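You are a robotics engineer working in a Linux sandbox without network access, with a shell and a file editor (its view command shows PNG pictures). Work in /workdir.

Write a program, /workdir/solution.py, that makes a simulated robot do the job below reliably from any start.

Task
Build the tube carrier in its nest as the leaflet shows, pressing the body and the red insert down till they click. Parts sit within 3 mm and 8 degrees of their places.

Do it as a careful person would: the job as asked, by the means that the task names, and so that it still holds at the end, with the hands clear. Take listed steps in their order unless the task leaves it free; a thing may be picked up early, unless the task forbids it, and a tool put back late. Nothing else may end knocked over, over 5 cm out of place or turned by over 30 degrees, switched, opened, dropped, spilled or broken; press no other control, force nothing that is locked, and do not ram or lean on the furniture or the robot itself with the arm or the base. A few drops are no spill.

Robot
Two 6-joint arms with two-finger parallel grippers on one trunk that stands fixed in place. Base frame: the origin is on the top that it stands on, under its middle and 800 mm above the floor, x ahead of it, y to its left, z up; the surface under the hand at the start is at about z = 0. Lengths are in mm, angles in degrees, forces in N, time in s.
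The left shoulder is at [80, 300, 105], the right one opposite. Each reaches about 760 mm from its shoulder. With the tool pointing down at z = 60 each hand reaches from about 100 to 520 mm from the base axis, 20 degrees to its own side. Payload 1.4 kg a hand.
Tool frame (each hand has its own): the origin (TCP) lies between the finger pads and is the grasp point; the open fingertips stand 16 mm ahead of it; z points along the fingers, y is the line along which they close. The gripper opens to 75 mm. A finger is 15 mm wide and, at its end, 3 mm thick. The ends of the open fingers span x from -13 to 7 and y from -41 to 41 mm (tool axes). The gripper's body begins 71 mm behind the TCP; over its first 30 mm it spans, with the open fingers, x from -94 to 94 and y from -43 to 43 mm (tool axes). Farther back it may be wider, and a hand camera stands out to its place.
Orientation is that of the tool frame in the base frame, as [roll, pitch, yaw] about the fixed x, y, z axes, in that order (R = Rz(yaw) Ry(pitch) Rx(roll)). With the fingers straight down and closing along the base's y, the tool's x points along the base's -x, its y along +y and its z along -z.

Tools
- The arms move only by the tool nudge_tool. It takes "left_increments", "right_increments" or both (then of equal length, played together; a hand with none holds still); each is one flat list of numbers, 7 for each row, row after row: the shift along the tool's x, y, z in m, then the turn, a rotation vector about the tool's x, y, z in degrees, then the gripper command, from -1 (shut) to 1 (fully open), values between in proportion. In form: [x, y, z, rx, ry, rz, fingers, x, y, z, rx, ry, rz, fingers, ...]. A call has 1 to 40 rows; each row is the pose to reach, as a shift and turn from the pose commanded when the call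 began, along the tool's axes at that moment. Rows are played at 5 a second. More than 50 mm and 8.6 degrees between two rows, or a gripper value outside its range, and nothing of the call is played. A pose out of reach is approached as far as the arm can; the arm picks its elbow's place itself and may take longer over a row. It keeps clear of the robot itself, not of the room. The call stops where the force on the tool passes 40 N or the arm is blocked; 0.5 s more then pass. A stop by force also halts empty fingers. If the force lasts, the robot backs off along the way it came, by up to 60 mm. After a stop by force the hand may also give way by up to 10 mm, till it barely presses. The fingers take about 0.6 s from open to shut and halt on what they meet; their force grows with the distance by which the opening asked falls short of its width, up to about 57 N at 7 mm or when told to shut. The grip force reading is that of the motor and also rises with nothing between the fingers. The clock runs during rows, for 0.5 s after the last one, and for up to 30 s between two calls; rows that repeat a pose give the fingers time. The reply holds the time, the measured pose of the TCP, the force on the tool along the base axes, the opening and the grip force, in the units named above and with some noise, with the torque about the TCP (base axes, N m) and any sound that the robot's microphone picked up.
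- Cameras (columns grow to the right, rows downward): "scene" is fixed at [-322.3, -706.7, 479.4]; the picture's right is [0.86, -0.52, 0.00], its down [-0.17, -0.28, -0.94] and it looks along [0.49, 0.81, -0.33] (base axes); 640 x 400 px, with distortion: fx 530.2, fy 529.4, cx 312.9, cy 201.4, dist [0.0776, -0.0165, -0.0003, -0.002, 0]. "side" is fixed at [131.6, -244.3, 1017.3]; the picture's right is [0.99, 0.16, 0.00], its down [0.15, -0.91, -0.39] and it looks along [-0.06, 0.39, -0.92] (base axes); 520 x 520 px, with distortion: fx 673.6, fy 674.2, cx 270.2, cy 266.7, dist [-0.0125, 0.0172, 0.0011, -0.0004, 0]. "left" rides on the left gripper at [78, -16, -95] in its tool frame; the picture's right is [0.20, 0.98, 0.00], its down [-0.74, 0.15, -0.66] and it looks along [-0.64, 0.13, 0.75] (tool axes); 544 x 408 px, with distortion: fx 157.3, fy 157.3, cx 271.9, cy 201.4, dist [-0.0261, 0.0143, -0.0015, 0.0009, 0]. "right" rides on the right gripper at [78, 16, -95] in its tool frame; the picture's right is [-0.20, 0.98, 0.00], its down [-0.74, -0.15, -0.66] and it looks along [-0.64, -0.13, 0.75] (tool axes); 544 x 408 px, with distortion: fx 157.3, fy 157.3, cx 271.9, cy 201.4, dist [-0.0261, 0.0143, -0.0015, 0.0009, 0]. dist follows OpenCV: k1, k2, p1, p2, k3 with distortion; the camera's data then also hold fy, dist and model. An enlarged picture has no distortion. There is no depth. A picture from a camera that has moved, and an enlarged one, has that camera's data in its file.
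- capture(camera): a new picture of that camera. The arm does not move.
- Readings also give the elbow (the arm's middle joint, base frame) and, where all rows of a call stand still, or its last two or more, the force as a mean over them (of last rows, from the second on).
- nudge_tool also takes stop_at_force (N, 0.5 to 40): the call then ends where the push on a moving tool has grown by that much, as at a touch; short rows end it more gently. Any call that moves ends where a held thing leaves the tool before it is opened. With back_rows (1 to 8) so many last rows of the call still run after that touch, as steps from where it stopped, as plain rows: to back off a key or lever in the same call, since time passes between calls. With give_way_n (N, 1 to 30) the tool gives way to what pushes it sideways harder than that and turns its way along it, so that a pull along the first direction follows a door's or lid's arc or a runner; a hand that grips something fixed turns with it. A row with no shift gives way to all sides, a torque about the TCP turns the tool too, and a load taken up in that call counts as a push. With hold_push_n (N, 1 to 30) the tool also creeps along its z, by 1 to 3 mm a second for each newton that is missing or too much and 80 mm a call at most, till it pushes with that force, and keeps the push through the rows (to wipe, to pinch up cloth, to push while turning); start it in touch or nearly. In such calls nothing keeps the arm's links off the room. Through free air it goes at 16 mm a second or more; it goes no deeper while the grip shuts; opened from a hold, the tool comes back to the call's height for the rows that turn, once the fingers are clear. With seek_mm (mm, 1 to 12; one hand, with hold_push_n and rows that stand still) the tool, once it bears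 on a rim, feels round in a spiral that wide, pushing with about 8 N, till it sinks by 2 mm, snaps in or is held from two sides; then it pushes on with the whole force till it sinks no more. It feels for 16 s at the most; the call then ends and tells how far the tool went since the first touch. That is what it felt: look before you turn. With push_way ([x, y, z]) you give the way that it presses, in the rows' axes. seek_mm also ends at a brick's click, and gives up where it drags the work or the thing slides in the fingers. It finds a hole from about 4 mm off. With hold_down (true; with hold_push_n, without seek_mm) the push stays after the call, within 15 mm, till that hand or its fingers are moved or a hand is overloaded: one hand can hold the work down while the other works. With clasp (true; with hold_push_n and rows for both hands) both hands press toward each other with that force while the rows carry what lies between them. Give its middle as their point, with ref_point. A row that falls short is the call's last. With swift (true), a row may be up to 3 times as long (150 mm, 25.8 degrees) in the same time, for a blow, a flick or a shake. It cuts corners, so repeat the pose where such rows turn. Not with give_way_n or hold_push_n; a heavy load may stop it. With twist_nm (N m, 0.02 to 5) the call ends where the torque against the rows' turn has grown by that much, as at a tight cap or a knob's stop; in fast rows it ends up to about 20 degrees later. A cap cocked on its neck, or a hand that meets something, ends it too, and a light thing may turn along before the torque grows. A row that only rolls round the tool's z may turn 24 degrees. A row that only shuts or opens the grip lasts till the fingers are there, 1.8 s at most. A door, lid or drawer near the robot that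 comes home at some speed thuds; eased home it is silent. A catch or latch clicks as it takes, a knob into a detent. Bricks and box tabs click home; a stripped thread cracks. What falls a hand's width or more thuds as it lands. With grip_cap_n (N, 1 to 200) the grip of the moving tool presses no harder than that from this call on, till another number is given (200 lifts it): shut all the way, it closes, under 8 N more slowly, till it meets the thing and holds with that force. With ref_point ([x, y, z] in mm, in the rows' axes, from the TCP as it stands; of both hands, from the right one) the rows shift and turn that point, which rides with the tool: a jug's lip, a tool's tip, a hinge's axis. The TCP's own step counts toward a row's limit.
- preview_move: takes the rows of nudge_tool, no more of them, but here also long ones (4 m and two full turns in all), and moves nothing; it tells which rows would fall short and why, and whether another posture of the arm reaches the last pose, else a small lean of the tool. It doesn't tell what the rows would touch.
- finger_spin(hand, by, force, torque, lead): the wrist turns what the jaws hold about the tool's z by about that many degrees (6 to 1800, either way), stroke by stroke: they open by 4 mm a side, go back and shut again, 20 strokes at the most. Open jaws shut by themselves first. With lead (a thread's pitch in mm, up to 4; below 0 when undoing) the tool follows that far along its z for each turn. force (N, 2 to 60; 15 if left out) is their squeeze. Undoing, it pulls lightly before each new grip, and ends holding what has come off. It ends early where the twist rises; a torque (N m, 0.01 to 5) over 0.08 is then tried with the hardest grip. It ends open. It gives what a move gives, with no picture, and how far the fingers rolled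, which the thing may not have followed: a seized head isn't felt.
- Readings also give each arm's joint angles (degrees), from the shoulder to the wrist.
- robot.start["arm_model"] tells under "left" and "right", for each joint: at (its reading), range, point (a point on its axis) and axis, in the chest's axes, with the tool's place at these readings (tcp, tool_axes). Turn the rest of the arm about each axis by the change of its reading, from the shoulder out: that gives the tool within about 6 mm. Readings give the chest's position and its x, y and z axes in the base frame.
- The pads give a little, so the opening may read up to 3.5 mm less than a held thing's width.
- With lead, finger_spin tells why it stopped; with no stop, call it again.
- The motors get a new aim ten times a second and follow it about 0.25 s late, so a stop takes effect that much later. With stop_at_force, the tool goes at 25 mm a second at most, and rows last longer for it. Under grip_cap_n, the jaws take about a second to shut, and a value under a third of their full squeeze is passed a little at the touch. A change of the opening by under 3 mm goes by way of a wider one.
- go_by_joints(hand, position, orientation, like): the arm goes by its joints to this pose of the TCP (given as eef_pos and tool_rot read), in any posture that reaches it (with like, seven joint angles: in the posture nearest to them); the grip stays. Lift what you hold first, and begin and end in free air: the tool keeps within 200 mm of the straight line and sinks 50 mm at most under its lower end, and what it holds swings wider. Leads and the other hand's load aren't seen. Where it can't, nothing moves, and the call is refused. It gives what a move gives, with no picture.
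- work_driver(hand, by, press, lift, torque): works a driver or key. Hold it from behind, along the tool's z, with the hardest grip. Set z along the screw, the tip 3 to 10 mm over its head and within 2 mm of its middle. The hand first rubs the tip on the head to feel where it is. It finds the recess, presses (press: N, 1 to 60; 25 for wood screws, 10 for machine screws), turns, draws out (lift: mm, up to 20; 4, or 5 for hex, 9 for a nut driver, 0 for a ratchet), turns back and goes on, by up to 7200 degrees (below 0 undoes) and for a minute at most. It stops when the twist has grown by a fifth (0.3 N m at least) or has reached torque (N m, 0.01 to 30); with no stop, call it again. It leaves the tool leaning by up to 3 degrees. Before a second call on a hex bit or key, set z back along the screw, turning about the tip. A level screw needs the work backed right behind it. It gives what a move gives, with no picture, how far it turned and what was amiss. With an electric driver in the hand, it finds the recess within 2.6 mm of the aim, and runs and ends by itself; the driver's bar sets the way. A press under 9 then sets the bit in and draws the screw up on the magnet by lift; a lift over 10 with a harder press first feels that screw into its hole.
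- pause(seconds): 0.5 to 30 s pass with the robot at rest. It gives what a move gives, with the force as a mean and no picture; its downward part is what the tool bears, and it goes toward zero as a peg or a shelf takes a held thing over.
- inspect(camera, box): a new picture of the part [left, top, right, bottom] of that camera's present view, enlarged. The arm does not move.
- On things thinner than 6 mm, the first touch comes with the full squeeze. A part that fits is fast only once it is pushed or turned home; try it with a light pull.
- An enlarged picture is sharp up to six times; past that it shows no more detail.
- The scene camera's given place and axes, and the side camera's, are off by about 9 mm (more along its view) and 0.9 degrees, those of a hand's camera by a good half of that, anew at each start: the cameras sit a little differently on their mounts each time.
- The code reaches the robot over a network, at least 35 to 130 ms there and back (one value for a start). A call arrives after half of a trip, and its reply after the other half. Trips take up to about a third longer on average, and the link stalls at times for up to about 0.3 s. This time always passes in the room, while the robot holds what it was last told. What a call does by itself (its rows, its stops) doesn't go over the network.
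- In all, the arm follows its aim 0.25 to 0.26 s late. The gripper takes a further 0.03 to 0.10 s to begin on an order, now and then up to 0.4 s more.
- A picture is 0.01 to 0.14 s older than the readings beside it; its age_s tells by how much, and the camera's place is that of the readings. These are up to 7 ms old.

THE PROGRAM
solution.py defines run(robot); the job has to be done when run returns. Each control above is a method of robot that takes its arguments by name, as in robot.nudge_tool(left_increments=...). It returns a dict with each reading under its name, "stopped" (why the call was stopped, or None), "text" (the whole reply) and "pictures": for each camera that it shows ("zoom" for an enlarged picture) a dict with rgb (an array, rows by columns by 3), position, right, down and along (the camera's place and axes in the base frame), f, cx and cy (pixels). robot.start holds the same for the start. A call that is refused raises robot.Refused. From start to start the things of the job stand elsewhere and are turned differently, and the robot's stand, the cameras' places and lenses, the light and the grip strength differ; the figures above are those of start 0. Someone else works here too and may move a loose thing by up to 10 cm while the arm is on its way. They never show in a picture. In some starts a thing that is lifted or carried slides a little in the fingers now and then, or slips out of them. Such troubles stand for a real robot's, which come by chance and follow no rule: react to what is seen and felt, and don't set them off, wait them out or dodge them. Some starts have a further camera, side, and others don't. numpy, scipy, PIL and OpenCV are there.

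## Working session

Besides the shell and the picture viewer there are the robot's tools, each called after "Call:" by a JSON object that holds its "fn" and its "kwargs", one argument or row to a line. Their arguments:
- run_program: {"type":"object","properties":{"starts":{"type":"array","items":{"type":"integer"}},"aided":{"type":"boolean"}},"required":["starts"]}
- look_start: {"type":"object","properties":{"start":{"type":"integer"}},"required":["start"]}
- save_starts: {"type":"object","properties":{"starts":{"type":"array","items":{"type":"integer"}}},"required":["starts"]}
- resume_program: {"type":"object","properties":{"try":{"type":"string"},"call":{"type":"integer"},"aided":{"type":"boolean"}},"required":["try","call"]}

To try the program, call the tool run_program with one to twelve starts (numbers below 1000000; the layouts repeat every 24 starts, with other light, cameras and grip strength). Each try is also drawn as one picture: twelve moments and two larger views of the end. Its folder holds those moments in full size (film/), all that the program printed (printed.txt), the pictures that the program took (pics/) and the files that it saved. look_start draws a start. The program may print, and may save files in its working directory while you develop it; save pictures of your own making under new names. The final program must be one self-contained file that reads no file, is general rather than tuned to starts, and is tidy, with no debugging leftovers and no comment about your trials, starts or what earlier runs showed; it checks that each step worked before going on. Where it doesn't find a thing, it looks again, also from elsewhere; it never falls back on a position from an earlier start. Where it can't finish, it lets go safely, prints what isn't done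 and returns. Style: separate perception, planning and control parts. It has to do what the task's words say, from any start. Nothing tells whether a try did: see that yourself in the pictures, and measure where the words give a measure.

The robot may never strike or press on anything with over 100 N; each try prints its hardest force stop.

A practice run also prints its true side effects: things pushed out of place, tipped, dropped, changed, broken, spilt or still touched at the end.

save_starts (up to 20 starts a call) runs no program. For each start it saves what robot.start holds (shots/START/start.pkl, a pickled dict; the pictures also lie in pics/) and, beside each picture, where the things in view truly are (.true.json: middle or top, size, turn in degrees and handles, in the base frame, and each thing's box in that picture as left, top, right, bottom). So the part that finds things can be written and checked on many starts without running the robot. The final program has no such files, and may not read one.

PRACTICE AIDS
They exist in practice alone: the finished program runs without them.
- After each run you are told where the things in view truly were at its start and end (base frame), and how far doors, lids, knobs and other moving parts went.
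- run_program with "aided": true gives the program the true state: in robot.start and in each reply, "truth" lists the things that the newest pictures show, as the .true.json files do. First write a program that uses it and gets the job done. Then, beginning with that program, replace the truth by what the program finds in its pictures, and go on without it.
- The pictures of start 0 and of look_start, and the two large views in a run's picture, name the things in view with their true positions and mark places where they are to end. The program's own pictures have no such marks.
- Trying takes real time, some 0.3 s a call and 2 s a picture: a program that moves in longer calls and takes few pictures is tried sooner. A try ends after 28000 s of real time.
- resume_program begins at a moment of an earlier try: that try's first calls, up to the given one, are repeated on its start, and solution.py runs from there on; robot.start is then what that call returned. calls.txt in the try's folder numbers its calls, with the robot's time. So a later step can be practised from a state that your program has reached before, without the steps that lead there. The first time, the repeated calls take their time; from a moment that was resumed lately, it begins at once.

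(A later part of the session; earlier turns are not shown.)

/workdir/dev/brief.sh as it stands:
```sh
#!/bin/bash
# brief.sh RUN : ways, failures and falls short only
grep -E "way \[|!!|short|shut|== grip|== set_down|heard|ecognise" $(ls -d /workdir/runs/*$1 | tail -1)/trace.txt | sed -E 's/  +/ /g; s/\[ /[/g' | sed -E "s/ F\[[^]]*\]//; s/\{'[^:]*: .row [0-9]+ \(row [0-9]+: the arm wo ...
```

Call:
{"fn": "run_program", "kwargs": {
  "starts": [92,85,86],
  "aided": true
}}

```text
start 92: the program ran to its end; ended at 278 s after 327 calls; force stops 0; side effects: none; picture: runs/045_start92/film.png
truly, at the start (base frame, mm): ribbed carrier foot middle [206.0, 249.0, 9.0], turned 36.0 degrees; brass ballast ring middle [190.0, 110.0, 6.0], turned 147.0 degrees; blue chip capsule middle [259.0, -15.0, 6.0], turned -151.0 degrees; numbered carrier body middle [145.0, 165.0, 15.0], turned 48.0 degrees; red funnel insert middle [59.0, -134.0, 14.0], turned 129.0 degrees; carrier leaflet middle [394.0, 211.0, 133.0], turned -89.0 degrees; red plug middle [327.0, -327.0, 7.0], turned -90.0 degrees; red plug middle [327.0, -263.0, 7.0], turned -90.0 degrees; blue plug middle [327.0, -393.0, 7.0], turned -90.0 degrees; green plug middle [327.0, -197.0, 7.0], turned -90.0 degrees; red lead middle [200.0, -295.0, 3.0]; green plug middle [327.0, -133.0, 7.0], turned -90.0 degrees; green lead middle [200.0, -165.0, 3.0]
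truly, at the end (base frame, mm): ribbed carrier foot middle [134.0, 50.0, 15.0], turned -49.0 degrees; brass ballast ring middle [134.0, 50.0, 21.0], turned 129.0 degrees; blue chip capsule middle [134.0, 51.0, 21.0], turned -168.0 degrees; numbered carrier body middle [134.0, 50.0, 38.0], turned 3.0 degrees; red funnel insert middle [134.0, 50.0, 46.0], turned -125.0 degrees; red plug middle [327.0, -327.0, 7.0], turned -90.0 degrees; red plug middle [327.0, -263.0, 7.0], turned -90.0 degrees; blue plug middle [327.0, -393.0, 7.0], turned -90.0 degrees; green plug middle [327.0, -197.0, 7.0], turned -90.0 degrees; carrier leaflet middle [394.0, 211.0, 133.0], turned -89.0 degrees; red lead middle [200.0, -295.0, 3.0]; green plug middle [327.0, -133.0, 7.0], turned -90.0 degrees; green lead middle [200.0, -165.0, 3.0]
#241 snap
#296 stopped in row 7 (left hand): the force on the tool changed by as much
#320 snap
END calls 327 pics 104 t 278 real 511 cpu 55 mem 176

start 85: the program ran to its end; ended at 377 s after 447 calls; force stops 0; side effects: none; picture: runs/045_start85/film.png
truly, at the start (base frame, mm): ribbed carrier foot middle [221.0, 174.0, 9.0], turned 178.0 degrees; brass ballast ring middle [50.0, 174.0, 6.0], turned -54.0 degrees; blue chip capsule middle [0.0, 138.0, 6.0], turned 61.0 degrees; numbered carrier body middle [290.0, 19.0, 15.0], turned -60.0 degrees; red funnel insert middle [104.0, 75.0, 14.0], turned -82.0 degrees; carrier leaflet middle [387.0, 344.0, 133.0], turned -94.0 degrees; red plug middle [377.0, -327.0, 7.0], turned -90.0 degrees; red plug middle [377.0, -263.0, 7.0], turned -90.0 degrees; blue plug middle [377.0, -393.0, 7.0], turned -90.0 degrees; green plug middle [377.0, -197.0, 7.0], turned -90.0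 degrees; red lead middle [250.0, -295.0, 3.0]; green plug middle [377.0, -133.0, 7.0], turned -90.0 degrees; green lead middle [250.0, -165.0, 3.0]
truly, at the end (base frame, mm): ribbed carrier foot middle [184.0, 51.0, 15.0], turned -156.0 degrees; brass ballast ring middle [183.0, 51.0, 21.0], turned -30.0 degrees; blue chip capsule middle [184.0, 51.0, 21.0], turned 7.0 degrees; numbered carrier body middle [184.0, 51.0, 38.0], turned -73.0 degrees; red funnel insert middle [184.0, 51.0, 46.0], turned -127.0 degrees; red plug middle [377.0, -327.0, 7.0], turned -90.0 degrees; red plug middle [377.0, -263.0, 7.0], turned -90.0 degrees; blue plug middle [377.0, -393.0, 7.0], turned -90.0 degrees; green plug middle [377.0, -197.0, 7.0], turned -90.0 degrees; carrier leaflet middle [387.0, 344.0, 133.0], turned -94.0 degrees; red lead middle [250.0, -295.0, 3.0]; green plug middle [377.0, -133.0, 7.0], turned -90.0 degrees; green lead middle [250.0, -165.0, 3.0]
140 !! grip: the hand does not get there
#161 row 3 (row 3: the arm would meet the robot's body; short by 20.0 mm an
#162 row 1 (row 1: the arm would meet the robot's body; short by 11.0 mm an
#163 row 1 (row 1: the arm would meet the robot's body; short by 11.0 mm an
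#163 !! grip: the hand does not get there
#184 row 3 (row 3: the arm would meet the robot's body; short by 19.0 mm an
#185 row 1 (row 1: the arm would meet the robot's body; short by 11.0 mm an
#186 row 1 (row 1: the arm would meet the robot's body; short by 10.0 mm an
#186 !! grip: the hand does not get there
#357 snap
#440 snap
END calls 447 pics 121 t 377 real 706 cpu 149 mem 195

start 86: the program ran to its end; ended at 273 s after 304 calls; force stops 0; side effects: none; picture: runs/045_start86/film.png
truly, at the start (base frame, mm): ribbed carrier foot middle [90.0, 126.0, 9.0], turned 58.0 degrees; brass ballast ring middle [117.0, 38.0, 6.0], turned 148.0 degrees; blue chip capsule middle [108.0, -125.0, 6.0], turned -113.0 degrees; numbered carrier body middle [224.0, 280.0, 15.0], turned 42.0 degrees; red funnel insert middle [222.0, 174.0, 14.0], turned 119.0 degrees; red plug middle [377.0, -277.0, 7.0], turned -90.0 degrees; blue plug middle [377.0, -343.0, 7.0], turned -90.0 degrees; red plug middle [377.0, -213.0, 7.0], turned -90.0 degrees; carrier leaflet middle [444.0, 206.0, 133.0], turned -92.0 degrees; green plug middle [377.0, -147.0, 7.0], turned -90.0 degrees; red lead middle [250.0, -245.0, 3.0]; green plug middle [377.0, -83.0, 7.0], turned -90.0 degrees; green lead middle [250.0, -115.0, 3.0]
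truly, at the end (base frame, mm): ribbed carrier foot middle [182.0, 99.0, 15.0], turned 70.0 degrees; brass ballast ring middle [182.0, 100.0, 21.0], turned 144.0 degrees; blue chip capsule middle [182.0, 100.0, 21.0], turned 3.0 degrees; numbered carrier body middle [182.0, 99.0, 38.0], turned -30.0 degrees; red funnel insert middle [182.0, 99.0, 46.0], turned 97.0 degrees; red plug middle [377.0, -277.0, 7.0], turned -90.0 degrees; blue plug middle [377.0, -343.0, 7.0], turned -90.0 degrees; red plug middle [377.0, -213.0, 7.0], turned -90.0 degrees; green plug middle [377.0, -147.0, 7.0], turned -90.0 degrees; red lead middle [250.0, -245.0, 3.0]; carrier leaflet middle [444.0, 206.0, 133.0], turned -92.0 degrees; green plug middle [377.0, -83.0, 7.0], turned -90.0 degrees; green lead middle [250.0, -115.0, 3.0]
#83 !! grip: the ring has moved
#136 stopped in row 4 (left hand): the force on the tool changed by as much
#246 snap
#297 snap
END calls 304 pics 99 t 272 real 503 cpu 78 mem 207
```

```bash
cd /workdir; ls; ls runs | tail -20; dev/brief.sh 045_start85 | head -150
```

```text
__pycache__
dev
pics
runs
shots
solution.py
src
start0
041_start82
041_start83
042_start84
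042_start85
042_start86
042_start87
042_start88
042_start89
042_start90
042_start91
042_start92
042_start93
042_start94
042_start95
043_start14
043_start2
044_start2
045_start85
045_start86
045_start92
 way [201.1 -36.8 105. -49.8 -2. ] clear 20 merit 14 open 53
 way [204.1 -35.8 105. -49.7 -0.8] clear 25 merit 16 open 53
== grip #28 t25
 shut True op 35.7 want 37.0 upright pitch 0
 way [126.1 -92.1 105. 19.6 -10.7] clear 7 merit 4 open 40
 way [125.7 -91.2 105. 19.9 -9.1] clear 6 merit 4 open 40
== grip #90 t66
 #92 d[-9.3 0.1 51.4] g40 -> p[55.8 175.4 74.5] op40.1 BODY short by 3.0 mm
 #93 d[-4.3 0.6 20.8] g40 -> p[55.8 175.6 74.6] op40.1 BODY short by 11.0 mm
 #94 d[-4.4 0.5 20.9] g40 -> p[55.8 175.6 74.5] op40.1 BODY short by 11.0 mm
#94 !! grip: the hand does not get there
 way [125.5 -90.8 105. 19.9 -8.6] clear 6 merit 3 open 40
 #104 recognise ring sup 0.84 axis [-0.3 0.1 10. ] mid [57.2 177.2 11.1] ev 29 OK
 way [125.5 -91. 105. 19.9 -8.9] clear 6 merit 3 open 40
== grip #113 t86
 #115 d[-7.1 -0.9 51.8] g40 -> p[57.7 173. 73.5] op40.1 BODY short by 18.0 mm
 #116 d[-1.7 -0.1 20.1] g40 -> p[58.1 173.3 72.7] op40.1 BODY short by 10.0 mm
 #117 d[-1.6 -0.5 19.3] g40 -> p[58.1 173.4 72.7] op40.1 BODY short by 19.0 mm
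#117 !! grip: the hand does not get there
 way [125.3 -90.8 105. 19.9 -8.9] clear 6 merit 3 open 40
 #127 recognise ring sup 0.83 axis [-0.3 0.1 10. ] mid [56.8 177.2 10.5] ev 29 OK
 way [125.6 -91.1 105. 19.9 -8.9] clear 6 merit 4 open 40
== grip #136 t105
 #138 d[-8. -1.9 51.8] g40 -> p[57.5 174.3 75. ] op40.0 BODY short by 19.0 mm
 #139 d[-2.8 -0.8 21.3] g40 -> p[57.5 174.3 75. ] op40.0 BODY short by 11.0 mm
 #140 d[-2.8 -0.8 21.3] g40 -> p[57.5 174.4 75. ] op40.0 BODY short by 11.0 mm
#140 !! grip: the hand does not get there
 way [125.1 -91. 105. 19.8 -9. ] clear 6 merit 3 open 40
 #150 recognise ring sup 0.86 axis [-0.3 0.1 10. ] mid [57. 177.2 11. ] ev 30 OK
 way [125.5 -91. 105. 19.9 -8.9] clear 6 merit 3 open 40
== grip #159 t125
 #161 d[-7.6 -1.5 51.3] g40 -> p[57.4 174.5 75.4] op39.9 BODY short by 20.0 mm
 #162 d[-3. -0.4 21.8] g40 -> p[57.4 174.5 75.4] op39.9 BODY short by 11.0 mm
 #163 d[-3. -0.4 21.8] g40 -> p[57.4 174.5 75.4] op39.9 BODY short by 11.0 mm
#163 !! grip: the hand does not get there
 way [125.4 -90.8 105. 19.9 -9.1] clear 6 merit 3 open 40
 #173 recognise ring sup 0.84 axis [-0.3 0.1 10. ] mid [57.1 177.3 11. ] ev 30 OK
 way [125.5 -91. 105. 20. -8.9] clear 6 merit 3 open 40
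== grip #182 t146
 #184 d[-7. -1.2 51.5] g40 -> p[58. 174.5 74.5] op39.9 BODY short by 19.0 mm
 #185 d[-2.8 -0.8 20.7] g40 -> p[58. 174.5 74.5] op39.9 BODY short by 11.0 mm
 #186 d[-2.8 -0.8 20.7] g40 -> p[58. 174.5 74.5] op39.9 BODY short by 10.0 mm
#186 !! grip: the hand does not get there
 way [125.4 -90.8 105. 20. -9. ] clear 6 merit 3 open 40
 #196 recognise ring sup 0.84 axis [-0.3 0. 10. ] mid [57.1 177.7 11.3] ev 30 OK
 way [125.1 -91. 105. 20. -9.2] clear 6 merit 3 open 40
== grip #205 t167
 shut True op 22.9 want 23.7 upright pitch -10
 way [166.5 -108.6 105. -79.6 -1.6] clear 20 merit 14 open 28
 #260 recognise capsule sup 0.75 axis [-0.6 0.1 10. ] mid [5.4 136.4 12.3] ev 6 OK
 way [172.4 -108.9 105. -89.4 -3.3] clear 27 merit 15 open 28
== grip #267 t213
 shut True op 10.6 want 11.8 upright pitch -0
 way [358.8 -49.3 105. 0.1 -1.5] clear 62 merit 18 open 48
 #314 recognise body sup 0.90 axis [-0.3 -0.2 10. ] mid [292.2 24.6 19.2] ev 81 OK
 way [360.6 -49.9 105. 0.2 -0. ] clear 65 merit 18 open 48
== grip #318 t258
 shut True op 31.3 want 32.4 upright pitch -0
 #357 d[-0.1 -0. 4. ] g0 -> p[185. 51.2 57.7] op31.3 {'heard': 'snap'}
 way [224.7 -77. 105. 60. 0.4] clear 23 merit 15 open 42
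 #369 recognise insert sup 0.86 axis [-0.3 -0.1 10. ] mid [107.4 77.2 19. ] ev 51 OK
 way [228. -78. 105. 60.2 1.5] clear 30 merit 16 open 42
== grip #373 t304
 shut True op 25.5 want 26.4 upright pitch -0
 #411 recognise insert sup 0.85 axis [-0.3 -0. 10. ] mid [184.9 53.5 52.6] ev 42 OK
 way [276.5 -63.2 107.1 0.2 0.6] clear 7 merit 8 open 42
 #418 recognise insert sup 0.88 axis [-0.3 -0.1 10. ] mid [184.9 54.5 51.8] ev 45 OK
 way [275.7 -63.2 106.3 0.3 0.4] clear 6 merit 7 open 42
== grip #422 t354
 shut True op 25.5 want 26.4 upright pitch -0
 #440 d[0. -0. 4.] g0 -> p[186.3 53.6 75.5] op25.5 {'heard': 'snap'}
```

```bash
cd /workdir; cat src/g_plan.py; cat src/h_arm.py
```

```text
# ======================================================================================================
# Planning: clearance, grips and paths
# ======================================================================================================

TRAVEL_HEIGHT = 105.0
GRIP_ROOMS = 16, 9, 37      # how much wider than a part the fingers open: freely, in tight places, and astride
LEANS = -35, 42             # the pitches at which palm and camera still clear the table


@dataclass
class Post:
    """An upright cylinder on the table."""
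    centre: np.ndarray
    radius: float
    top: float

    def distance(self, points):
        side = np.linalg.norm(points[..., :2] - self.centre[:2], axis=-1) - self.radius
        above = points[..., 2] - self.top
        return np.hypot(np.maximum(side, 0), np.maximum(above, 0)) + np.minimum(np.maximum(side, above), 0)


@dataclass
class Block:
    """A box that stands square to the base axes."""
    centre: np.ndarray
    half_size: tuple

    def distance(self, points):
        outside = np.abs(points - self.centre) - self.half_size
        return np.linalg.norm(np.maximum(outside, 0), axis=-1) + np.minimum(outside.max(axis=-1), 0)


@dataclass
class Rod:
    """All that lies within a radius of a line between two points."""
    start: np.ndarray
    end: np.ndarray
    radius: float

    def distance(self, points):
        line, offset = self.end - self.start, points - self.start
        share = np.clip((offset * line).sum(axis=-1) / (line * line).sum(axis=-1), 0, 1)
        return np.linalg.norm(offset - share[..., None] * line, axis=-1) - self.radius


def obstacles_on(bench, apart=None):
    """The trunk as seen and as the robot itself reckons it, its pole and the room under its head, the leaflet, and the
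    things on the table but for the one that the hand is going to."""
    trunk = bench.trunk.pose.p
    solids = [solid for name, solid in bench.seen.items() if name not in (apart, 'nest')] + bench.clutter
    if apart != 'nest' and 'nest' in bench.seen:
        solids += bench.stack()
    return [Post(trunk, 53, trunk[2] + 68), Post(0 * Z, 53, 52), Post(trunk, 37, trunk[2] + 105),
            Rod(trunk + 100 * Z, trunk + (-190, 0, 550), 24), Rod(trunk + (-45, 0, 400), trunk + (-120, 0, 620), 85),
            *(Post(solid.middle, solid.extent[0], solid.middle[2] + solid.extent[1]) for solid in solids),
            *([bench.leaflet] if bench.leaflet else [])]


def hand_balls(opening, mount, held=None):
    """Centres (tool frame) and radii of balls that make up the hand and what it holds."""
    fingers = Fingers(opening)
    balls = [(*point, 0) for side in (-1, 1) for point in fingers.surface(side)]
    if held:
        balls += [(*held.pose.outer(polar(held.shape.radius, azimuth, z)), 0)
                  for azimuth in range(0, 360, 45) for z in (0, held.shape.height)]
    balls += [(x, y, -86, 18) for x in np.linspace(-80, -7, 5) for y in np.linspace(-29, 29, 4)]
    balls += [(-44, 0, -115, 33), (-44, 0, -145, 33), (*(mount.p + (4, 0, -7)), 21)]
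    balls += [(share * mount.p[0], share * mount.p[1], -122, 18) for share in (0, 0.25, 0.5, 0.75)]
    balls = np.array(balls, float)
    return balls[:, :3], balls[:, 3]


def pointing_down(heading, pitch):
    """Tool axes with the camera on the side against the heading, and the fingers pitched toward the heading."""
    return turn(Z, heading) @ turn(Y, -pitch) @ np.diag([-1.0, 1, -1])


def bearing(pose):
    """The heading and pitch of a tool that points about down."""
    heading = np.degrees(np.arctan2(-pose.R[0, 1], pose.R[1, 1]))
    return heading, np.degrees(np.arctan2(pose.axis @ polar(1, heading), -pose.axis[2]))


def end_hold(shape, pitch):
    """How a standing part is to lie in the tool frame when it is gripped."""
    up, tip = pointing_down(0, pitch)[2], np.array([0.5, 0, Fingers.TIP])
    top = min(Fingers.CORNERS @ up) + FITS[shape.name].grip_depth
    return Solid.about(shape, tip + up * (top - shape.height / 2 - up @ tip), up)


def is_endwise(axis):
    """Whether the fingers close on the two ends of a part with this axis (tool frame)."""
    return abs(axis[1]) > 0.7


def between_pads(axis):
    """The direction that a part's axis (tool frame) takes when the fingers shut on it."""
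    return unit(axis * ((0, 1, 0) if is_endwise(axis) else (1, 0, 1)))


def faces_hand(axis):
    """Whether it is a part's top end, rather than its underside, that the fingers take."""
    return axis[2] < 0.15


def side_hold(shape, axis):
    """How a fallen part is to lie in the tool frame when it is gripped, for about a given direction of its axis."""
    axis, pad = between_pads(axis), np.array([0.5, 0, Fingers.TIP - min(shape.radius - 4.5, 3.5)])
    along = 0 if is_endwise(axis) else (shape.height / 2 - 4.5) * (1 if faces_hand(axis) else -1)
    return Solid.about(shape, pad - along * axis, axis)


def grip_width(held):
    axis = held.pose.axis
    return held.shape.height if is_endwise(axis) else 2 * held.shape.end_radius(faces_hand(axis))


def gripped(part):
    """How a part (tool frame) comes to lie when the fingers shut on it."""
    axis = between_pads(part.pose.axis)
    flipped = part.shape.reversible and axis[2] > 0
    return Solid.about(part.shape, part.middle * (1, 0, 1), -axis if flipped else axis, support=1.0)


def upright_pitch(held):
    """The hand's pitch at which what it holds stands upright; half a turn where there is none."""
    x, _, z = held.pose.axis
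    return 180 if is_endwise(held.pose.axis) else np.degrees(np.arctan2(-x, -z))


def fingertips_over(held):
    """How far the fingertips are over the underside of the part that they hold."""
    return min(held.pose.inner(Fingers.CORNERS)[:, 2])


def aligned(hand, hold, target):
    """The hand's pose, with the least turn, that puts a hold (tool frame) on a target's point and along its axis."""
    R = lean(hand.R @ hold.axis, target.axis) @ hand.R
    return Pose(target.p - R @ hold.p, R)


def last_stretch(pose):
    """The poses by which the hand comes straight down at the end of an approach."""
    return [pose.shifted(height * Z) for height in (35, 16, 0)]


@dataclass
class Approach:
    """A way down: the part as held, the fingers' opening, the poses at its end and at its beginning, the least
    clearance and how good it is."""
    hold: Solid
    opening: float
    pose: Pose
    hover: Pose
    clearance: float
    merit: float


class Planner:
    """Chooses poses and paths for one arm that keep it clear of the given obstacles and of itself."""
    PITCHES = (0, -10, 10, -20, 20, -28)
    ROLLS = range(-130, 131, 10)
    LEAST_RADIUS = 120      # from the arm's base, at travelling height
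    LOOKOUTS = ((185, -10, 0), (185, -45, 0), (185, -85, 0), (310, -68, 0), (185, 40, 0), (320, -62, -45),
                (185, -28, 25), (185, -65, 25), (330, -78, 20), (260, -30, -35), (185, -108, 0), (185, 15, -25),
                (260, 50, 0), (185, 75, 0))     # radius, azimuth, roll

    def __init__(self, kinematics, eye):
        self.kinematics, self.eye = kinematics, eye
        self.base = kinematics.base

    def azimuth(self, point):
        return np.degrees(np.arctan2(point[1] - self.base[1], point[0] - self.base[0]))

    def stance(self, pose):
        """A pose as radius and azimuth from the arm's base, height, the wrist's roll and pitch."""
        azimuth, (heading, pitch) = self.azimuth(pose.p), bearing(pose)
        return np.array([np.linalg.norm((pose.p - self.base)[:2]), azimuth, pose.p[2], wrap(heading - azimuth), pitch])

    def pose(self, stance):
        radius, azimuth, height, roll, pitch = stance
        return Pose(self.base + polar(radius, azimuth, height), pointing_down(azimuth + roll, pitch))

    def lookouts(self):
        """Poses from which the camera sees the table piece by piece."""
        inward = np.sign(self.base[1])
        return [self.pose((radius, inward * azimuth, 125 - 0.1 * (radius - 185), inward * roll, 0))
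                for radius, azimuth, roll in self.LOOKOUTS]

    def body(self, angles):
        """This arm at its present angles, as obstacles to the other one."""
        tcp, _, points, _ = (part[0] for part in self.kinematics.forward(angles[None]))
        chain = [self.base, *points[1:], tcp]
        return [Rod(start, end, radius) for start, end, radius in zip(chain, chain[1:], (48, 40, 40, 45, 50, 75))]

    def clearance(self, poses, opening, obstacles, held=None):
        """For each pose the least distance from hand and wrist to anything; minus infinity where out of reach."""
        angles, reached = self.kinematics.inverse(poses, spare=5)
        joints = self.kinematics.forward(angles)[2]
        centres, radii = hand_balls(opening, self.eye.mount, held)
        centres = np.concatenate([[pose.outer(centres) for pose in poses], joints[:, 3:5]], axis=1)
        radii = np.r_[radii, 42, 62]
        shoulder, elbow = joints[:, 1:2], joints[:, 2:3]
        own = [Block(self.base, (39, 103, 68)), Rod(shoulder - 25 * Z, shoulder, 42), Rod(shoulder, elbow, 32)]
        least = np.min([(thing.distance(centres) - radii).min(axis=1) for thing in (*own, *obstacles)], axis=0)
        return np.where(reached, least, -np.inf)

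    def above(self, pose, lift=0):
        """The pose at travelling height over another, and at least so far over it. It keeps out from the shoulder."""
        outward = (pose.p - self.base) * (1, 1, 0)
        way_out = max(self.LEAST_RADIUS - np.linalg.norm(outward), 0) * unit(outward)
        return pose.shifted(max(TRAVEL_HEIGHT - pose.p[2], lift) * Z + way_out)

    def rate(self, hold, poses, room, obstacles, lift=30):
        """The approaches that end at these poses, from at least so far above."""
        opening = grip_width(hold) + room
        hovers = [self.above(pose, lift) for pose in poses]
        columns = [step for pose, hover in zip(poses, hovers) for step in (hover, *last_stretch(pose))]
        clearance = self.clearance(columns, opening, obstacles).reshape(len(poses), -1).min(axis=1)
        rolls = np.abs([self.stance(pose)[3] for pose in poses])
        merit = np.minimum(clearance, 12 + 0.25 * (np.minimum(clearance, 28) - 12)) - 0.02 * rolls
        return [Approach(hold, opening, *way) for way in zip(poses, hovers, clearance, merit)]

    def end_approaches(self, hold, target, room, obstacles, lift=30):
        """Ways down to an upright target from all sides; a pitched hand counts less."""
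        hands = [Pose(R=pointing_down(self.azimuth(target.p) + roll, 0)) for roll in self.ROLLS]
        ways = self.rate(hold, [aligned(hand, hold.pose, target) for hand in hands], room, obstacles, lift)
        return [replace(way, merit=way.merit - 0.25 * abs(upright_pitch(hold))) for way in ways]

    def side_approaches(self, part, room, obstacles):
        """Ways down to a fallen part; the nearer to upright it can then be turned, the more they count."""
        ways = []
        for pitch in (LEANS[0], -22, 0, 22, 33, LEANS[1]):
            for roll in self.ROLLS:
                hand = Pose(R=pointing_down(self.azimuth(part.middle) + roll, pitch))
                hold = side_hold(part.shape, part.pose.axis @ hand.R)
                if angle_between(hand.R @ hold.pose.axis, part.pose.axis) < (13 if is_endwise(hold.pose.axis) else 6):
                    way, = self.rate(hold, [aligned(hand, hold.pose, part.pose)], room, obstacles)
                    upright = upright_pitch(gripped(hold))
                    ways.append(replace(way, merit=way.merit - 0.1 * abs(upright - np.clip(upright, *LEANS))))
        return ways

    def free_places(self, held, start, obstacles):
        """Ways to set a part down on the table, as upright as can be and with room to lean back for the next grip."""
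        upright, inward = upright_pitch(held), np.sign(self.base[1])
        pitch = 0 if is_endwise(held.pose.axis) else np.clip(upright, *LEANS)
        stances = [(radius, inward * azimuth, 22, roll) for radius in (170, 210, 250) for azimuth in range(-60, 21, 16)
                   for roll in range(-120, 121, 30)]
        ways = self.rate(held, [self.pose((*stance, pitch)) for stance in stances], GRIP_ROOMS[0], obstacles)
        next_pitch = 0 if abs(upright - pitch) < 30 else 0.8 * LEANS[int(pitch < 0)]
        onward = self.rate(held, [self.pose((*stance, next_pitch)) for stance in stances], GRIP_ROOMS[0], obstacles)
        for way, then in zip(ways, onward):
            space = min(thing.distance(way.pose.p * (1, 1, 0)) for thing in obstacles) - 40
            way.merit = min(way.merit, then.merit, space) - 0.01 * level_distance(way.pose.p, start.p)
        return ways

    def sweep(self, start, end):
        """Poses from one to another that go round the arm's base, in steps that make a row each."""
        a, b = self.stance(start), self.stance(end)
        change = np.abs(b - a)
        length = np.linalg.norm([change[0], np.radians(change[1]) * max(a[0], b[0]), change[2]])
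        count = 1 + int(max(length / 30, np.hypot(abs(b[1] + b[3] - a[1] - a[3]), change[4]) / 6))
        tilts = [Pose(R=self.pose(stance).R.T @ pose.R) for stance, pose in ((a, start), (b, end))]
        shares = np.arange(1, count + 1) / count
        return [self.pose(a + share * (b - a)) @ tilts[0].toward(tilts[1], share) for share in shares]

    def paths(self, start, end, opening, obstacles, held):
        """The direct way if that is about as clear as its ends, then the best of the ways by a stop between."""
        def least(poses):
            return self.clearance(poses, opening, obstacles, held).min()

        ends = [least([pose]) for pose in (start, end)]
        wanted = min([15] + [value - 2 for value in ends if np.isfinite(value)])
        direct, a, b = self.sweep(start, end), self.stance(start), self.stance(end)
        if least(direct) >= wanted:
            yield direct
        stops = [self.pose((radius, azimuth, max(a[2], b[2], TRAVEL_HEIGHT), roll, 0))
                 for radius in (130, 160, 190, 230, 280, 340)
                 for azimuth in (a[1], (a[1] + b[1]) / 2, b[1])
                 for roll in {a[3], b[3], 0}]
        detours = [self.sweep(start, stop) + self.sweep(stop, end) for stop in stops]
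        rated = [(least(path), path) for path in (direct, *detours)]
        rated.sort(key=lambda entry: 0.02 * len(entry[1]) - min(entry[0], wanted))
        yield from (path for clearance, path in rated[:12] if clearance > min(0, wanted))


# ======================================================================================================
# Control: one arm
# ======================================================================================================

class Arm:
    """Moves one arm. Every move is the difference from the pose that it reads to the pose that is wanted."""
    FULL_OPENING = 75.0
    ROWS = 40           # the most that a call takes
    GRIP_FORCE, PRESS_LIMIT, TOUCH = 40, 28, 6
    STIFFNESS = 1.0     # N for each mm that the aim lies beyond what the hand touches

    def __init__(self, robot, side):
        self.robot, self.side = robot, side
        start = robot.start
        chest = Pose(start['chest position'], np.transpose(start['chest axes']))
        self.kinematics = Kinematics(start['arm_model'][side], chest)
        self.jaws = self.FULL_OPENING
        self.held, self.width = None, 0.0
        self.catches = 0
        self.read(start)
        self.eye = Eye(robot, self)
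        self.planner = Planner(self.kinematics, self.eye)

    def read(self, reply):
        def value(name):
            return np.array(reply[f'{self.side}_{name}'], float)

        self.pose = Pose(value('eef_pos'), Rotation.from_euler('xyz', value('tool_rot'), degrees=True).as_matrix())
        self.angles = value('joint angles')[self.kinematics.joints]
        self.force, self.opening = value('wrist_force'), float(value('opening'))
        self.listen(reply)

    def listen(self, reply):
        """Counts the catches that have snapped in and have not popped out again."""
        sounds = str(reply.get('heard') or '')
        self.catches = max(0, self.catches + sounds.count('snap') - sounds.count('pop'))

    def load(self):
        """The part in the fingers, in the base frame, as a list that may be empty."""
        return moved([self.held], self.pose) if self.held else []

    def rows(self, origin, poses):
        """The robot's argument for a move through the poses. Its rotation vectors grow on beyond half a turn."""
        rows, last = [], np.zeros(3)
        for step in (origin.inverse() @ pose for pose in poses):
            twist = rotation_vector(step.R)
            last = twist - 360 * unit(twist) * (np.linalg.norm(twist - last) > 180)
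            rows.append((*step.p / 1000, *last, 2 * self.jaws / self.FULL_OPENING - 1))
        return {f'{self.side}_increments': np.ravel(rows).tolist()}

    def allows(self, poses):
        """Whether the robot itself finds a path to be in reach and clear of its body, with the fingers as they are."""
        rows = self.rows(self.pose, poses[::-1 - len(poses) // (self.ROWS + 1)][::-1])
        return 'fall short' not in self.robot.preview_move(**rows)['text']

    def play(self, poses, **options):
        """Runs through the poses, a row each. Tells whether it got through all of them."""
        origin = self.pose
        for first in range(0, len(poses), self.ROWS):
            batch = poses[first:first + self.ROWS]
            reply = self.robot.nudge_tool(**self.rows(origin, batch), **options)
            self.read(reply)
            if self.held and self.opening < self.width - 4:
                name, self.held = self.held.shape.name, None
                raise Failure(f'the {name} is not in the fingers')
            if reply['stopped'] or 'out of reach' in reply['text']:
                return False
            origin = batch[-1]
        return True

    def line(self, goal, step=20.0, **options):
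        distance, angle = self.pose.gap(goal)
        count = 1 + int(max(distance / step, angle / 5))
        return self.play([self.pose.toward(goal, (i + 1) / count) for i in range(count)], **options)

    def shift(self, shift):
        return self.line(self.pose.shifted(shift))

    def feel(self, shift):
        """Moves slowly and stops at a touch. Tells whether the way was free."""
        return self.line(self.pose.shifted(shift), 2.0, stop_at_force=self.TOUCH)

    def bring(self, hold, target, turning):
        """Brings a hold (tool frame) to a target. Small errors are made up only in part and without turning, since
        the soft joints stick and then overshoot."""
        if turning and angle_between((self.pose @ hold).axis, target.axis) > 1.5:
            self.line(aligned(self.pose, hold, target))
        for _ in range(3):
            miss = target.p - (self.pose @ hold).p
            if np.linalg.norm(miss) > 0.8:
                self.shift(miss * (1 if np.hypot(*miss[:2]) > 3 else (0.65, 0.65, 1)))
            if np.linalg.norm(self.force) > self.TOUCH:
                self.ease()
                break
        if np.linalg.norm(target.p - (self.pose @ hold).p) > 8:
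            raise Failure('the hand does not get there')

    def press(self, way, catches):
        """Presses harder step by step till so many catches hold, and no longer, since bending pops them out again."""
        for _ in range(16):
            if self.catches >= catches or -self.force @ way > self.PRESS_LIMIT:
                break
            self.shift(4 * way)
        self.ease()
        return self.catches >= catches

    def ease(self):
        """Takes the strain out of the arm, so that it doesn't spring when the fingers open."""
        for _ in range(5):
            if np.linalg.norm(self.force) > 2:
                self.shift(self.force / self.STIFFNESS)

    def set_jaws(self, opening):
        self.jaws = float(np.clip(opening, 0, self.FULL_OPENING))
        self.play([self.pose] * 2, grip_cap_n=self.GRIP_FORCE)

    def shut_on(self, part):
        """Shuts the fingers on a part (tool frame). Tells whether they have stopped at its width."""
        self.set_jaws(0)
        if abs(self.opening + 1 - grip_width(part)) < 3:
            self.held, self.width = gripped(part), self.opening
        return self.held is not None

    def let_go(self, width=0):
        """Opens the fingers clear of what they hold, and of a given width."""
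        self.ease()
        self.held = None
        self.set_jaws(max(self.opening, width) + 12)

    def rise(self):
        """Goes up to travelling height, and away from the trunk or the arm's base where that is in the way."""
        for _ in range(3):
            if self.pose.p[2] > TRAVEL_HEIGHT - 8 or self.line(self.planner.above(self.pose)):
                return
            away = min(self.pose.p, self.pose.p - self.kinematics.base, key=np.linalg.norm)
            self.shift(6 * unit(away * (1, 1, 0)))

    def travel(self, goal, obstacles):
        """Goes through free air to a pose at travelling height. Tells whether it got there."""
        paths = self.planner.paths(self.pose, goal, max(self.jaws, self.opening), obstacles, self.held)
        path = next(filter(self.allows, paths), None)
        return path is not None and self.play(path) and (self.pose.gap(goal)[0] < 5 or self.line(goal))
```

```bash
cd /workdir; dev/tr.sh 045_start85 78 120; dev/tr.sh 045_start85 195 215; cat dev/an59.py; cat dev/probe.py; grep -n "def best_allowed" -A32 src/i_job.py
```

```text
 #79 look ring p[56.7 177.1 5.2] lean[-1.6 0.4] sup 0.81 in tool [-13.3 0.7 99.6]  T f[183,50,15] r[50,174,6] c[0,138,6] b[290,19,15] i[104,75,14]
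 #80 identify [('capsule', 0.88)] [7. 143. 0.] -> capsule p[7.2 140. 1.8] lean[-1.8 -2.1] sup 0.80
 refreshed trunk trunk p[0. 0. 0.] lean[0. 0.] sup 0.00 clutter [] leaflet [286.3 284. 4. ]
 way [125.7 -91.2 105. 19.9 -9.1] clear 6 merit 4 open 40
 #90 n1 d[2. 1.8 1. ] g40 -> p[55.7 175. 105.5] F[-0.3 -1. 0.7] op40.1
== grip #90 t66
 #91 look ring p[57.7 177.1 4.8] lean[-1.6 0.9] sup 0.82 in tool [-15.3 0.8 99.6]
 #92 n3 d[-9.3 0.1 51.4] g40 -> p[55.8 175.4 74.5] F[0. 0.3 0. ] op40.1 {'left hand out of reach, approached as far as the arm can': "row 2 (row 2: the arm would meet the robot's body; short
 #93 n2 d[-4.3 0.6 20.8] g40 -> p[55.8 175.6 74.6] F[0. 0.7 -0.1] op40.1 {'left hand out of reach, approached as far as the arm can': "row 1 (row 1: the arm would meet the robot's body; shor
 #94 n2 d[-4.4 0.5 20.9] g40 -> p[55.8 175.6 74.5] F[0.6 -0.1 1. ] op40.1 {'left hand out of reach, approached as far as the arm can': "row 1 (row 1: the arm would meet the robot's body; sho
#94 !! grip: the hand does not get there
== recover #94 t69
 #95 n2 d[0. 0. 0.] g52 -> p[56.1 175.7 74.3] F[-0.1 0.6 0. ] op51.8
 #96 n2 d[4.9 0.6 -30.3] g52 -> p[56.5 176.4 102. ] F[-0.7 0.4 0. ] op51.8
== pick ring #96 t71
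== get_over ring #96 t71
 way [125.5 -90.8 105. 19.9 -8.6] clear 6 merit 3 open 40
 #97 n2 d[0. 0. -0.] g40 -> p[56.9 175.6 103.1] F[-0.2 0.5 -0.1] op40.1
 #102 n1 d[-1.2 0.8 -2.1] g40 -> p[57.1 175.4 104.4] F[0. 0.9 -1.9] op40.1
 #104 recognise near [57.5 177.2 10.8] -> ring p[57.4 177.2 5.1] lean[-1.7 0.6] sup 0.84 axis [-0.3 0.1 10. ] mid [57.2 177.2 11.1] ev 29 OK
 #105 identify [('capsule', 0.86)] [8. 143. 0.] -> capsule p[7.8 140.7 2. ] lean[-1.1 -1.7] sup 0.76
 refreshed trunk trunk p[0. 0. 0.] lean[0. 0.] sup 0.00 clutter [] leaflet [286.3 284. 4. ]
 way [125.5 -91. 105. 19.9 -8.9] clear 6 merit 3 open 40
 #113 n1 d[-1.1 0.3 -0.8] g40 -> p[57.6 173.8 105.6] F[-0.6 0.4 -0.8] op40.1
== grip #113 t86
 #114 look ring p[57.7 177.4 4.7] lean[-1.6 0.6] sup 0.84 in tool [-11.8 -0.7 100.2]
 #115 n3 d[-7.1 -0.9 51.8] g40 -> p[57.7 173. 73.5] F[-0.2 -0.1 0.3] op40.1 {'left hand out of reach, approached as far as the arm can': "row 3 (row 3: the arm would meet the robot's body; s
 #116 n2 d[-1.7 -0.1 20.1] g40 -> p[58.1 173.3 72.7] F[-0.6 0. -0.5] op40.1 {'left hand out of reach, approached as far as the arm can': "row 1 (row 1: the arm would meet the robot's body; s
 #117 n1 d[-1.6 -0.5 19.3] g40 -> p[58.1 173.4 72.7] F[0.7 0.5 0.5] op40.1 {'left hand out of reach, approached as far as the arm can': "row 1 (row 1: the arm would meet the robot's body; sh
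#117 !! grip: the hand does not get there
== recover #117 t89
 #118 n2 d[0. 0. 0.] g52 -> p[58.4 173.4 72.5] F[1.4 -0.1 -0.2] op51.9
 #119 n2 d[4.7 0.7 -32.1] g52 -> p[58.2 174.8 103. ] F[0.2 -0.1 -0.6] op51.9
== pick ring #119 t91
== get_over ring #119 t91
 way [125.3 -90.8 105. 19.9 -8.9] clear 6 merit 3 open 40
 #120 n2 d[0. 0. -0.] g40 -> p[58.7 174. 104. ] F[0.3 0.8 0.3] op40.0
 #196 recognise near [57.5 177.4 11. ] -> ring p[57.3 177.7 5.3] lean[-1.8 0.3] sup 0.84 axis [-0.3 0. 10. ] mid [57.1 177.7 11.3] ev 30 OK  T f[183,50,15] r[50,174,6] c[0,138,6] b[290,19,15] i[104,75,14]
 #197 identify [('capsule', 0.85)] [7. 143. 0.] -> capsule p[7.9 142.4 3.8] lean[-1.7 -1.1] sup 0.80
 refreshed trunk trunk p[0. 0. 0.] lean[0. 0.] sup 0.00 clutter [] leaflet [286.3 284. 4. ]
 way [125.1 -91. 105. 20. -9.2] clear 6 merit 3 open 40
 #205 n2 d[-0. -0.4 -0.1] g40 -> p[56.6 173.7 105.6] F[0.2 -0.1 -0.2] op39.6
== grip #205 t167
 #206 look ring p[58.1 177.2 5.6] lean[-1.8 0.7] sup 0.79 in tool [-13.4 -0.7 99.2]
 #207 n3 d[-8.1 -1. 50.8] g40 -> p[56.3 173.1 55.4] F[0. -0.5 0.8] op39.6
 #208 n1 d[0.6 0.7 1.4] g40 -> p[56.5 173.4 54.5] F[-0.2 -0.1 0.6] op39.6
 #209 n1 d[0.5 0.6 0.5] g40 -> p[57.9 174.3 53.3] F[0.4 0.5 -0.4] op39.6
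 #210 look ring p[56.4 176. 4.5] lean[-1.7 0.4] sup 0.73 in tool [-6.1 -2.5 48.4]
 #211 n1 d[-2.8 -1.8 12.9] g40 -> p[56.5 173.6 40.7] F[0. -0.5 0.7] op39.6
 #212 n1 d[-0.4 -0.5 0.6] g40 -> p[56.5 173.2 39.8] F[-0.3 0.1 0.1] op39.6
 #213 look ring p[55.1 175.6 4.5] lean[-2. 0.4] sup 0.81 in tool [-3.2 -1.9 35.2]
 #214 n1 d[-0.6 -1.3 2.1] g40 -> p[55.7 173.9 37.5] F[-1. -0.1 0.1] op39.6
 #215 n1 d[-0.7 -0.9 -0.2] g40 -> p[54.9 174.1 37. ] F[0. 1.1 -0.7] op39.6
exec(open('/workdir/dev/lib.py').read())
import re
L=read_log(sorted(glob.glob('/workdir/runs/044_start2'))[-1])
class R: pass
r=R(); r.start=L[0][2]; r.Refused=Exception
arm=Arm(r,'left'); pl=arm.planner
D=[]
for l in open('/workdir/runs/044_start2/trace.txt'):
    m=re.match(r'jaws (\d+) z (\d+) az (-?\d+)',l)
    if m: jaws,z,az=map(int,m.groups())
    m=re.match(r'  pitch +(-?\d+) (.*)',l)
    if m:
        for roll,v in zip(range(-120,121,20),m[2].split()):
            if v.isdigit(): D.append((int(v)+2.5,az,z,roll,int(m[1]),jaws))
D=np.array(D); poses=[pl.pose(d[:5]) for d in D]
ang,ok=arm.kinematics.inverse(poses,0); J=arm.kinematics.forward(ang)[2]
def box(c,hx,hy,top):
    o=np.stack([np.abs(c[:,0]-pl.base[0])-hx,np.abs(c[:,1]-pl.base[1])-hy,c[:,2]-top])
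    return np.linalg.norm(np.maximum(o,0),axis=0)+np.minimum(o.max(0),0)
rows=[]
for d,pose,j in zip(D,poses,J):
    c,rad=hand_balls(d[5],arm.eye.mount); c=pose.outer(c); n=len(c)
    kind=np.where(rad==0,0,np.where(rad==21,2,1))
    b=box(c,36,100,66)-rad; sh=Rod(j[1]-25*Z,j[1],42).distance(c)-rad; up=Rod(j[1],j[2],32).distance(c)-rad
    allv=np.array([b,sh,up]); i,k=np.unravel_index(allv.argmin(),allv.shape)
    rows.append((i,kind[k],allv.min(),*d))
A=np.array(rows)
for i in range(3):
    for k in range(3):
        m=(A[:,0]==i)&(A[:,1]==k)
        if m.any(): print(['box','shoulder','upper'][i],['finger','palm','camera'][k],m.sum(),np.percentile(A[m,2],[0,10,50,90,100]).round(1))
for i,k in ((0,0),(1,0)):
  print('by roll',i,k)
  for roll in range(-120,121,20):
    m=(A[:,0]==i)&(A[:,1]==k)&(A[:,6]==roll)
    if m.any(): print('  ',roll,m.sum(),np.percentile(A[m,2],[0,50,100]).round(0))
pickle.dump((D,[(p.p,p.R) for p in poses],J),open('/workdir/dev/probe3.pkl','wb'))
def _run_probe(robot):
    import re
    raw = robot.robot
    arm = Arm(robot, 'left'); pl = arm.planner
    arm.line(pl.pose((200, -45, 120, 0, 0)))
    def edge(az, z, roll, pitch, r0=170, r1=40):
        poses = [pl.pose((r, az, z, roll, pitch)) for r in np.linspace(r0, r1, 27)]
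        path = pl.sweep(arm.pose, poses[0]); path = path[::-1 - len(path) // 12][::-1]
        text = raw.preview_move(**arm.rows(arm.pose, path + poses))['text']
        m = re.search(r'short: row (\d+)', text)
        if not m: return '<40'
        k = int(m[1]) - len(path) - 1
        return 'path' if k < 0 else '%.0f%s' % (r0 - 5 * k, '' if 'body' in text else '*')
    for actual in (75, 20):
        arm.set_jaws(actual)
        for cmd in (75, 20):
            arm.jaws = cmd
            _p('actual', actual, 'cmd', cmd, [edge(*a) for a in ((0, 20, 90, 0), (0, 20, -90, -20), (-45, 20, 60, -30), (-90, 20, 0, -30), (-90, 20, 90, -20), (0, 20, 0, -35))])
    for jaws in (20, 50):
        arm.set_jaws(jaws)
        for z in (20, 60, 105):
            for az in (0, -45, -90):
                _p('jaws', jaws, 'z', z, 'az', az)
                for pitch in (0, -15, -30):
                    _p('  pitch %3d' % pitch, ' '.join('%5s' % edge(az, z, roll, pitch) for roll in range(-120, 121, 20)))
run = _run_probe
71:    def best_allowed(self, ways):
72-        """The best way down that the robot itself finds clear of its body; failing that the best, marked down."""
73-        arm, ranked = self.arm, sorted(ways, key=self.merit, reverse=True)
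74-        if ranked[0].opening < arm.jaws:
75-            arm.set_jaws(ranked[0].opening)
76-        allowed = (way for way in ranked[:12]
77-                   if arm.allows(arm.planner.sweep(arm.pose, way.hover) + last_stretch(way.pose)))
78-        return next(allowed, replace(ranked[0], merit=ranked[0].merit - 20))
79-
80-    def way_to_seat(self, hold):
81-        fit, seat = FITS[hold.shape.name], self.bench.seat(hold.shape.name)
82-        lift = fit.mouth - fit.seat + 22
83-        return self.best(self.arm.planner.end_approaches(hold, seat, GRIP_ROOMS[0], self.obstacles('nest'), lift))
84-
85-    def ways_to_standing(self, part, room):
86-        """Approaches to an upright part, rated by the room both to pick it up and to put it in."""
87-        planner, ways = self.arm.planner, []
88-        for pitch in planner.PITCHES:
89-            hold = end_hold(part.shape, pitch)
90-            onward = self.way_to_seat(hold)
91-            ways += [replace(way, merit=min(way.merit, onward.merit) + 0.1 * way.merit)
92-                     for way in planner.end_approaches(hold, part.pose, room, self.obstacles(part.shape.name))]
93-            if self.merit(self.best(ways)) > 12:
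94-                break
95-        return ways
96-
97-    def ways_to_part(self, name):
98-        """The approaches to a loose part that have room enough."""
99-        part, ways = self.bench.seen[name], []
100-        for room in GRIP_ROOMS:
101-            if part.pose.axis[2] > 0.9:
102-                found = self.ways_to_standing(part, room)
103-            else:
```

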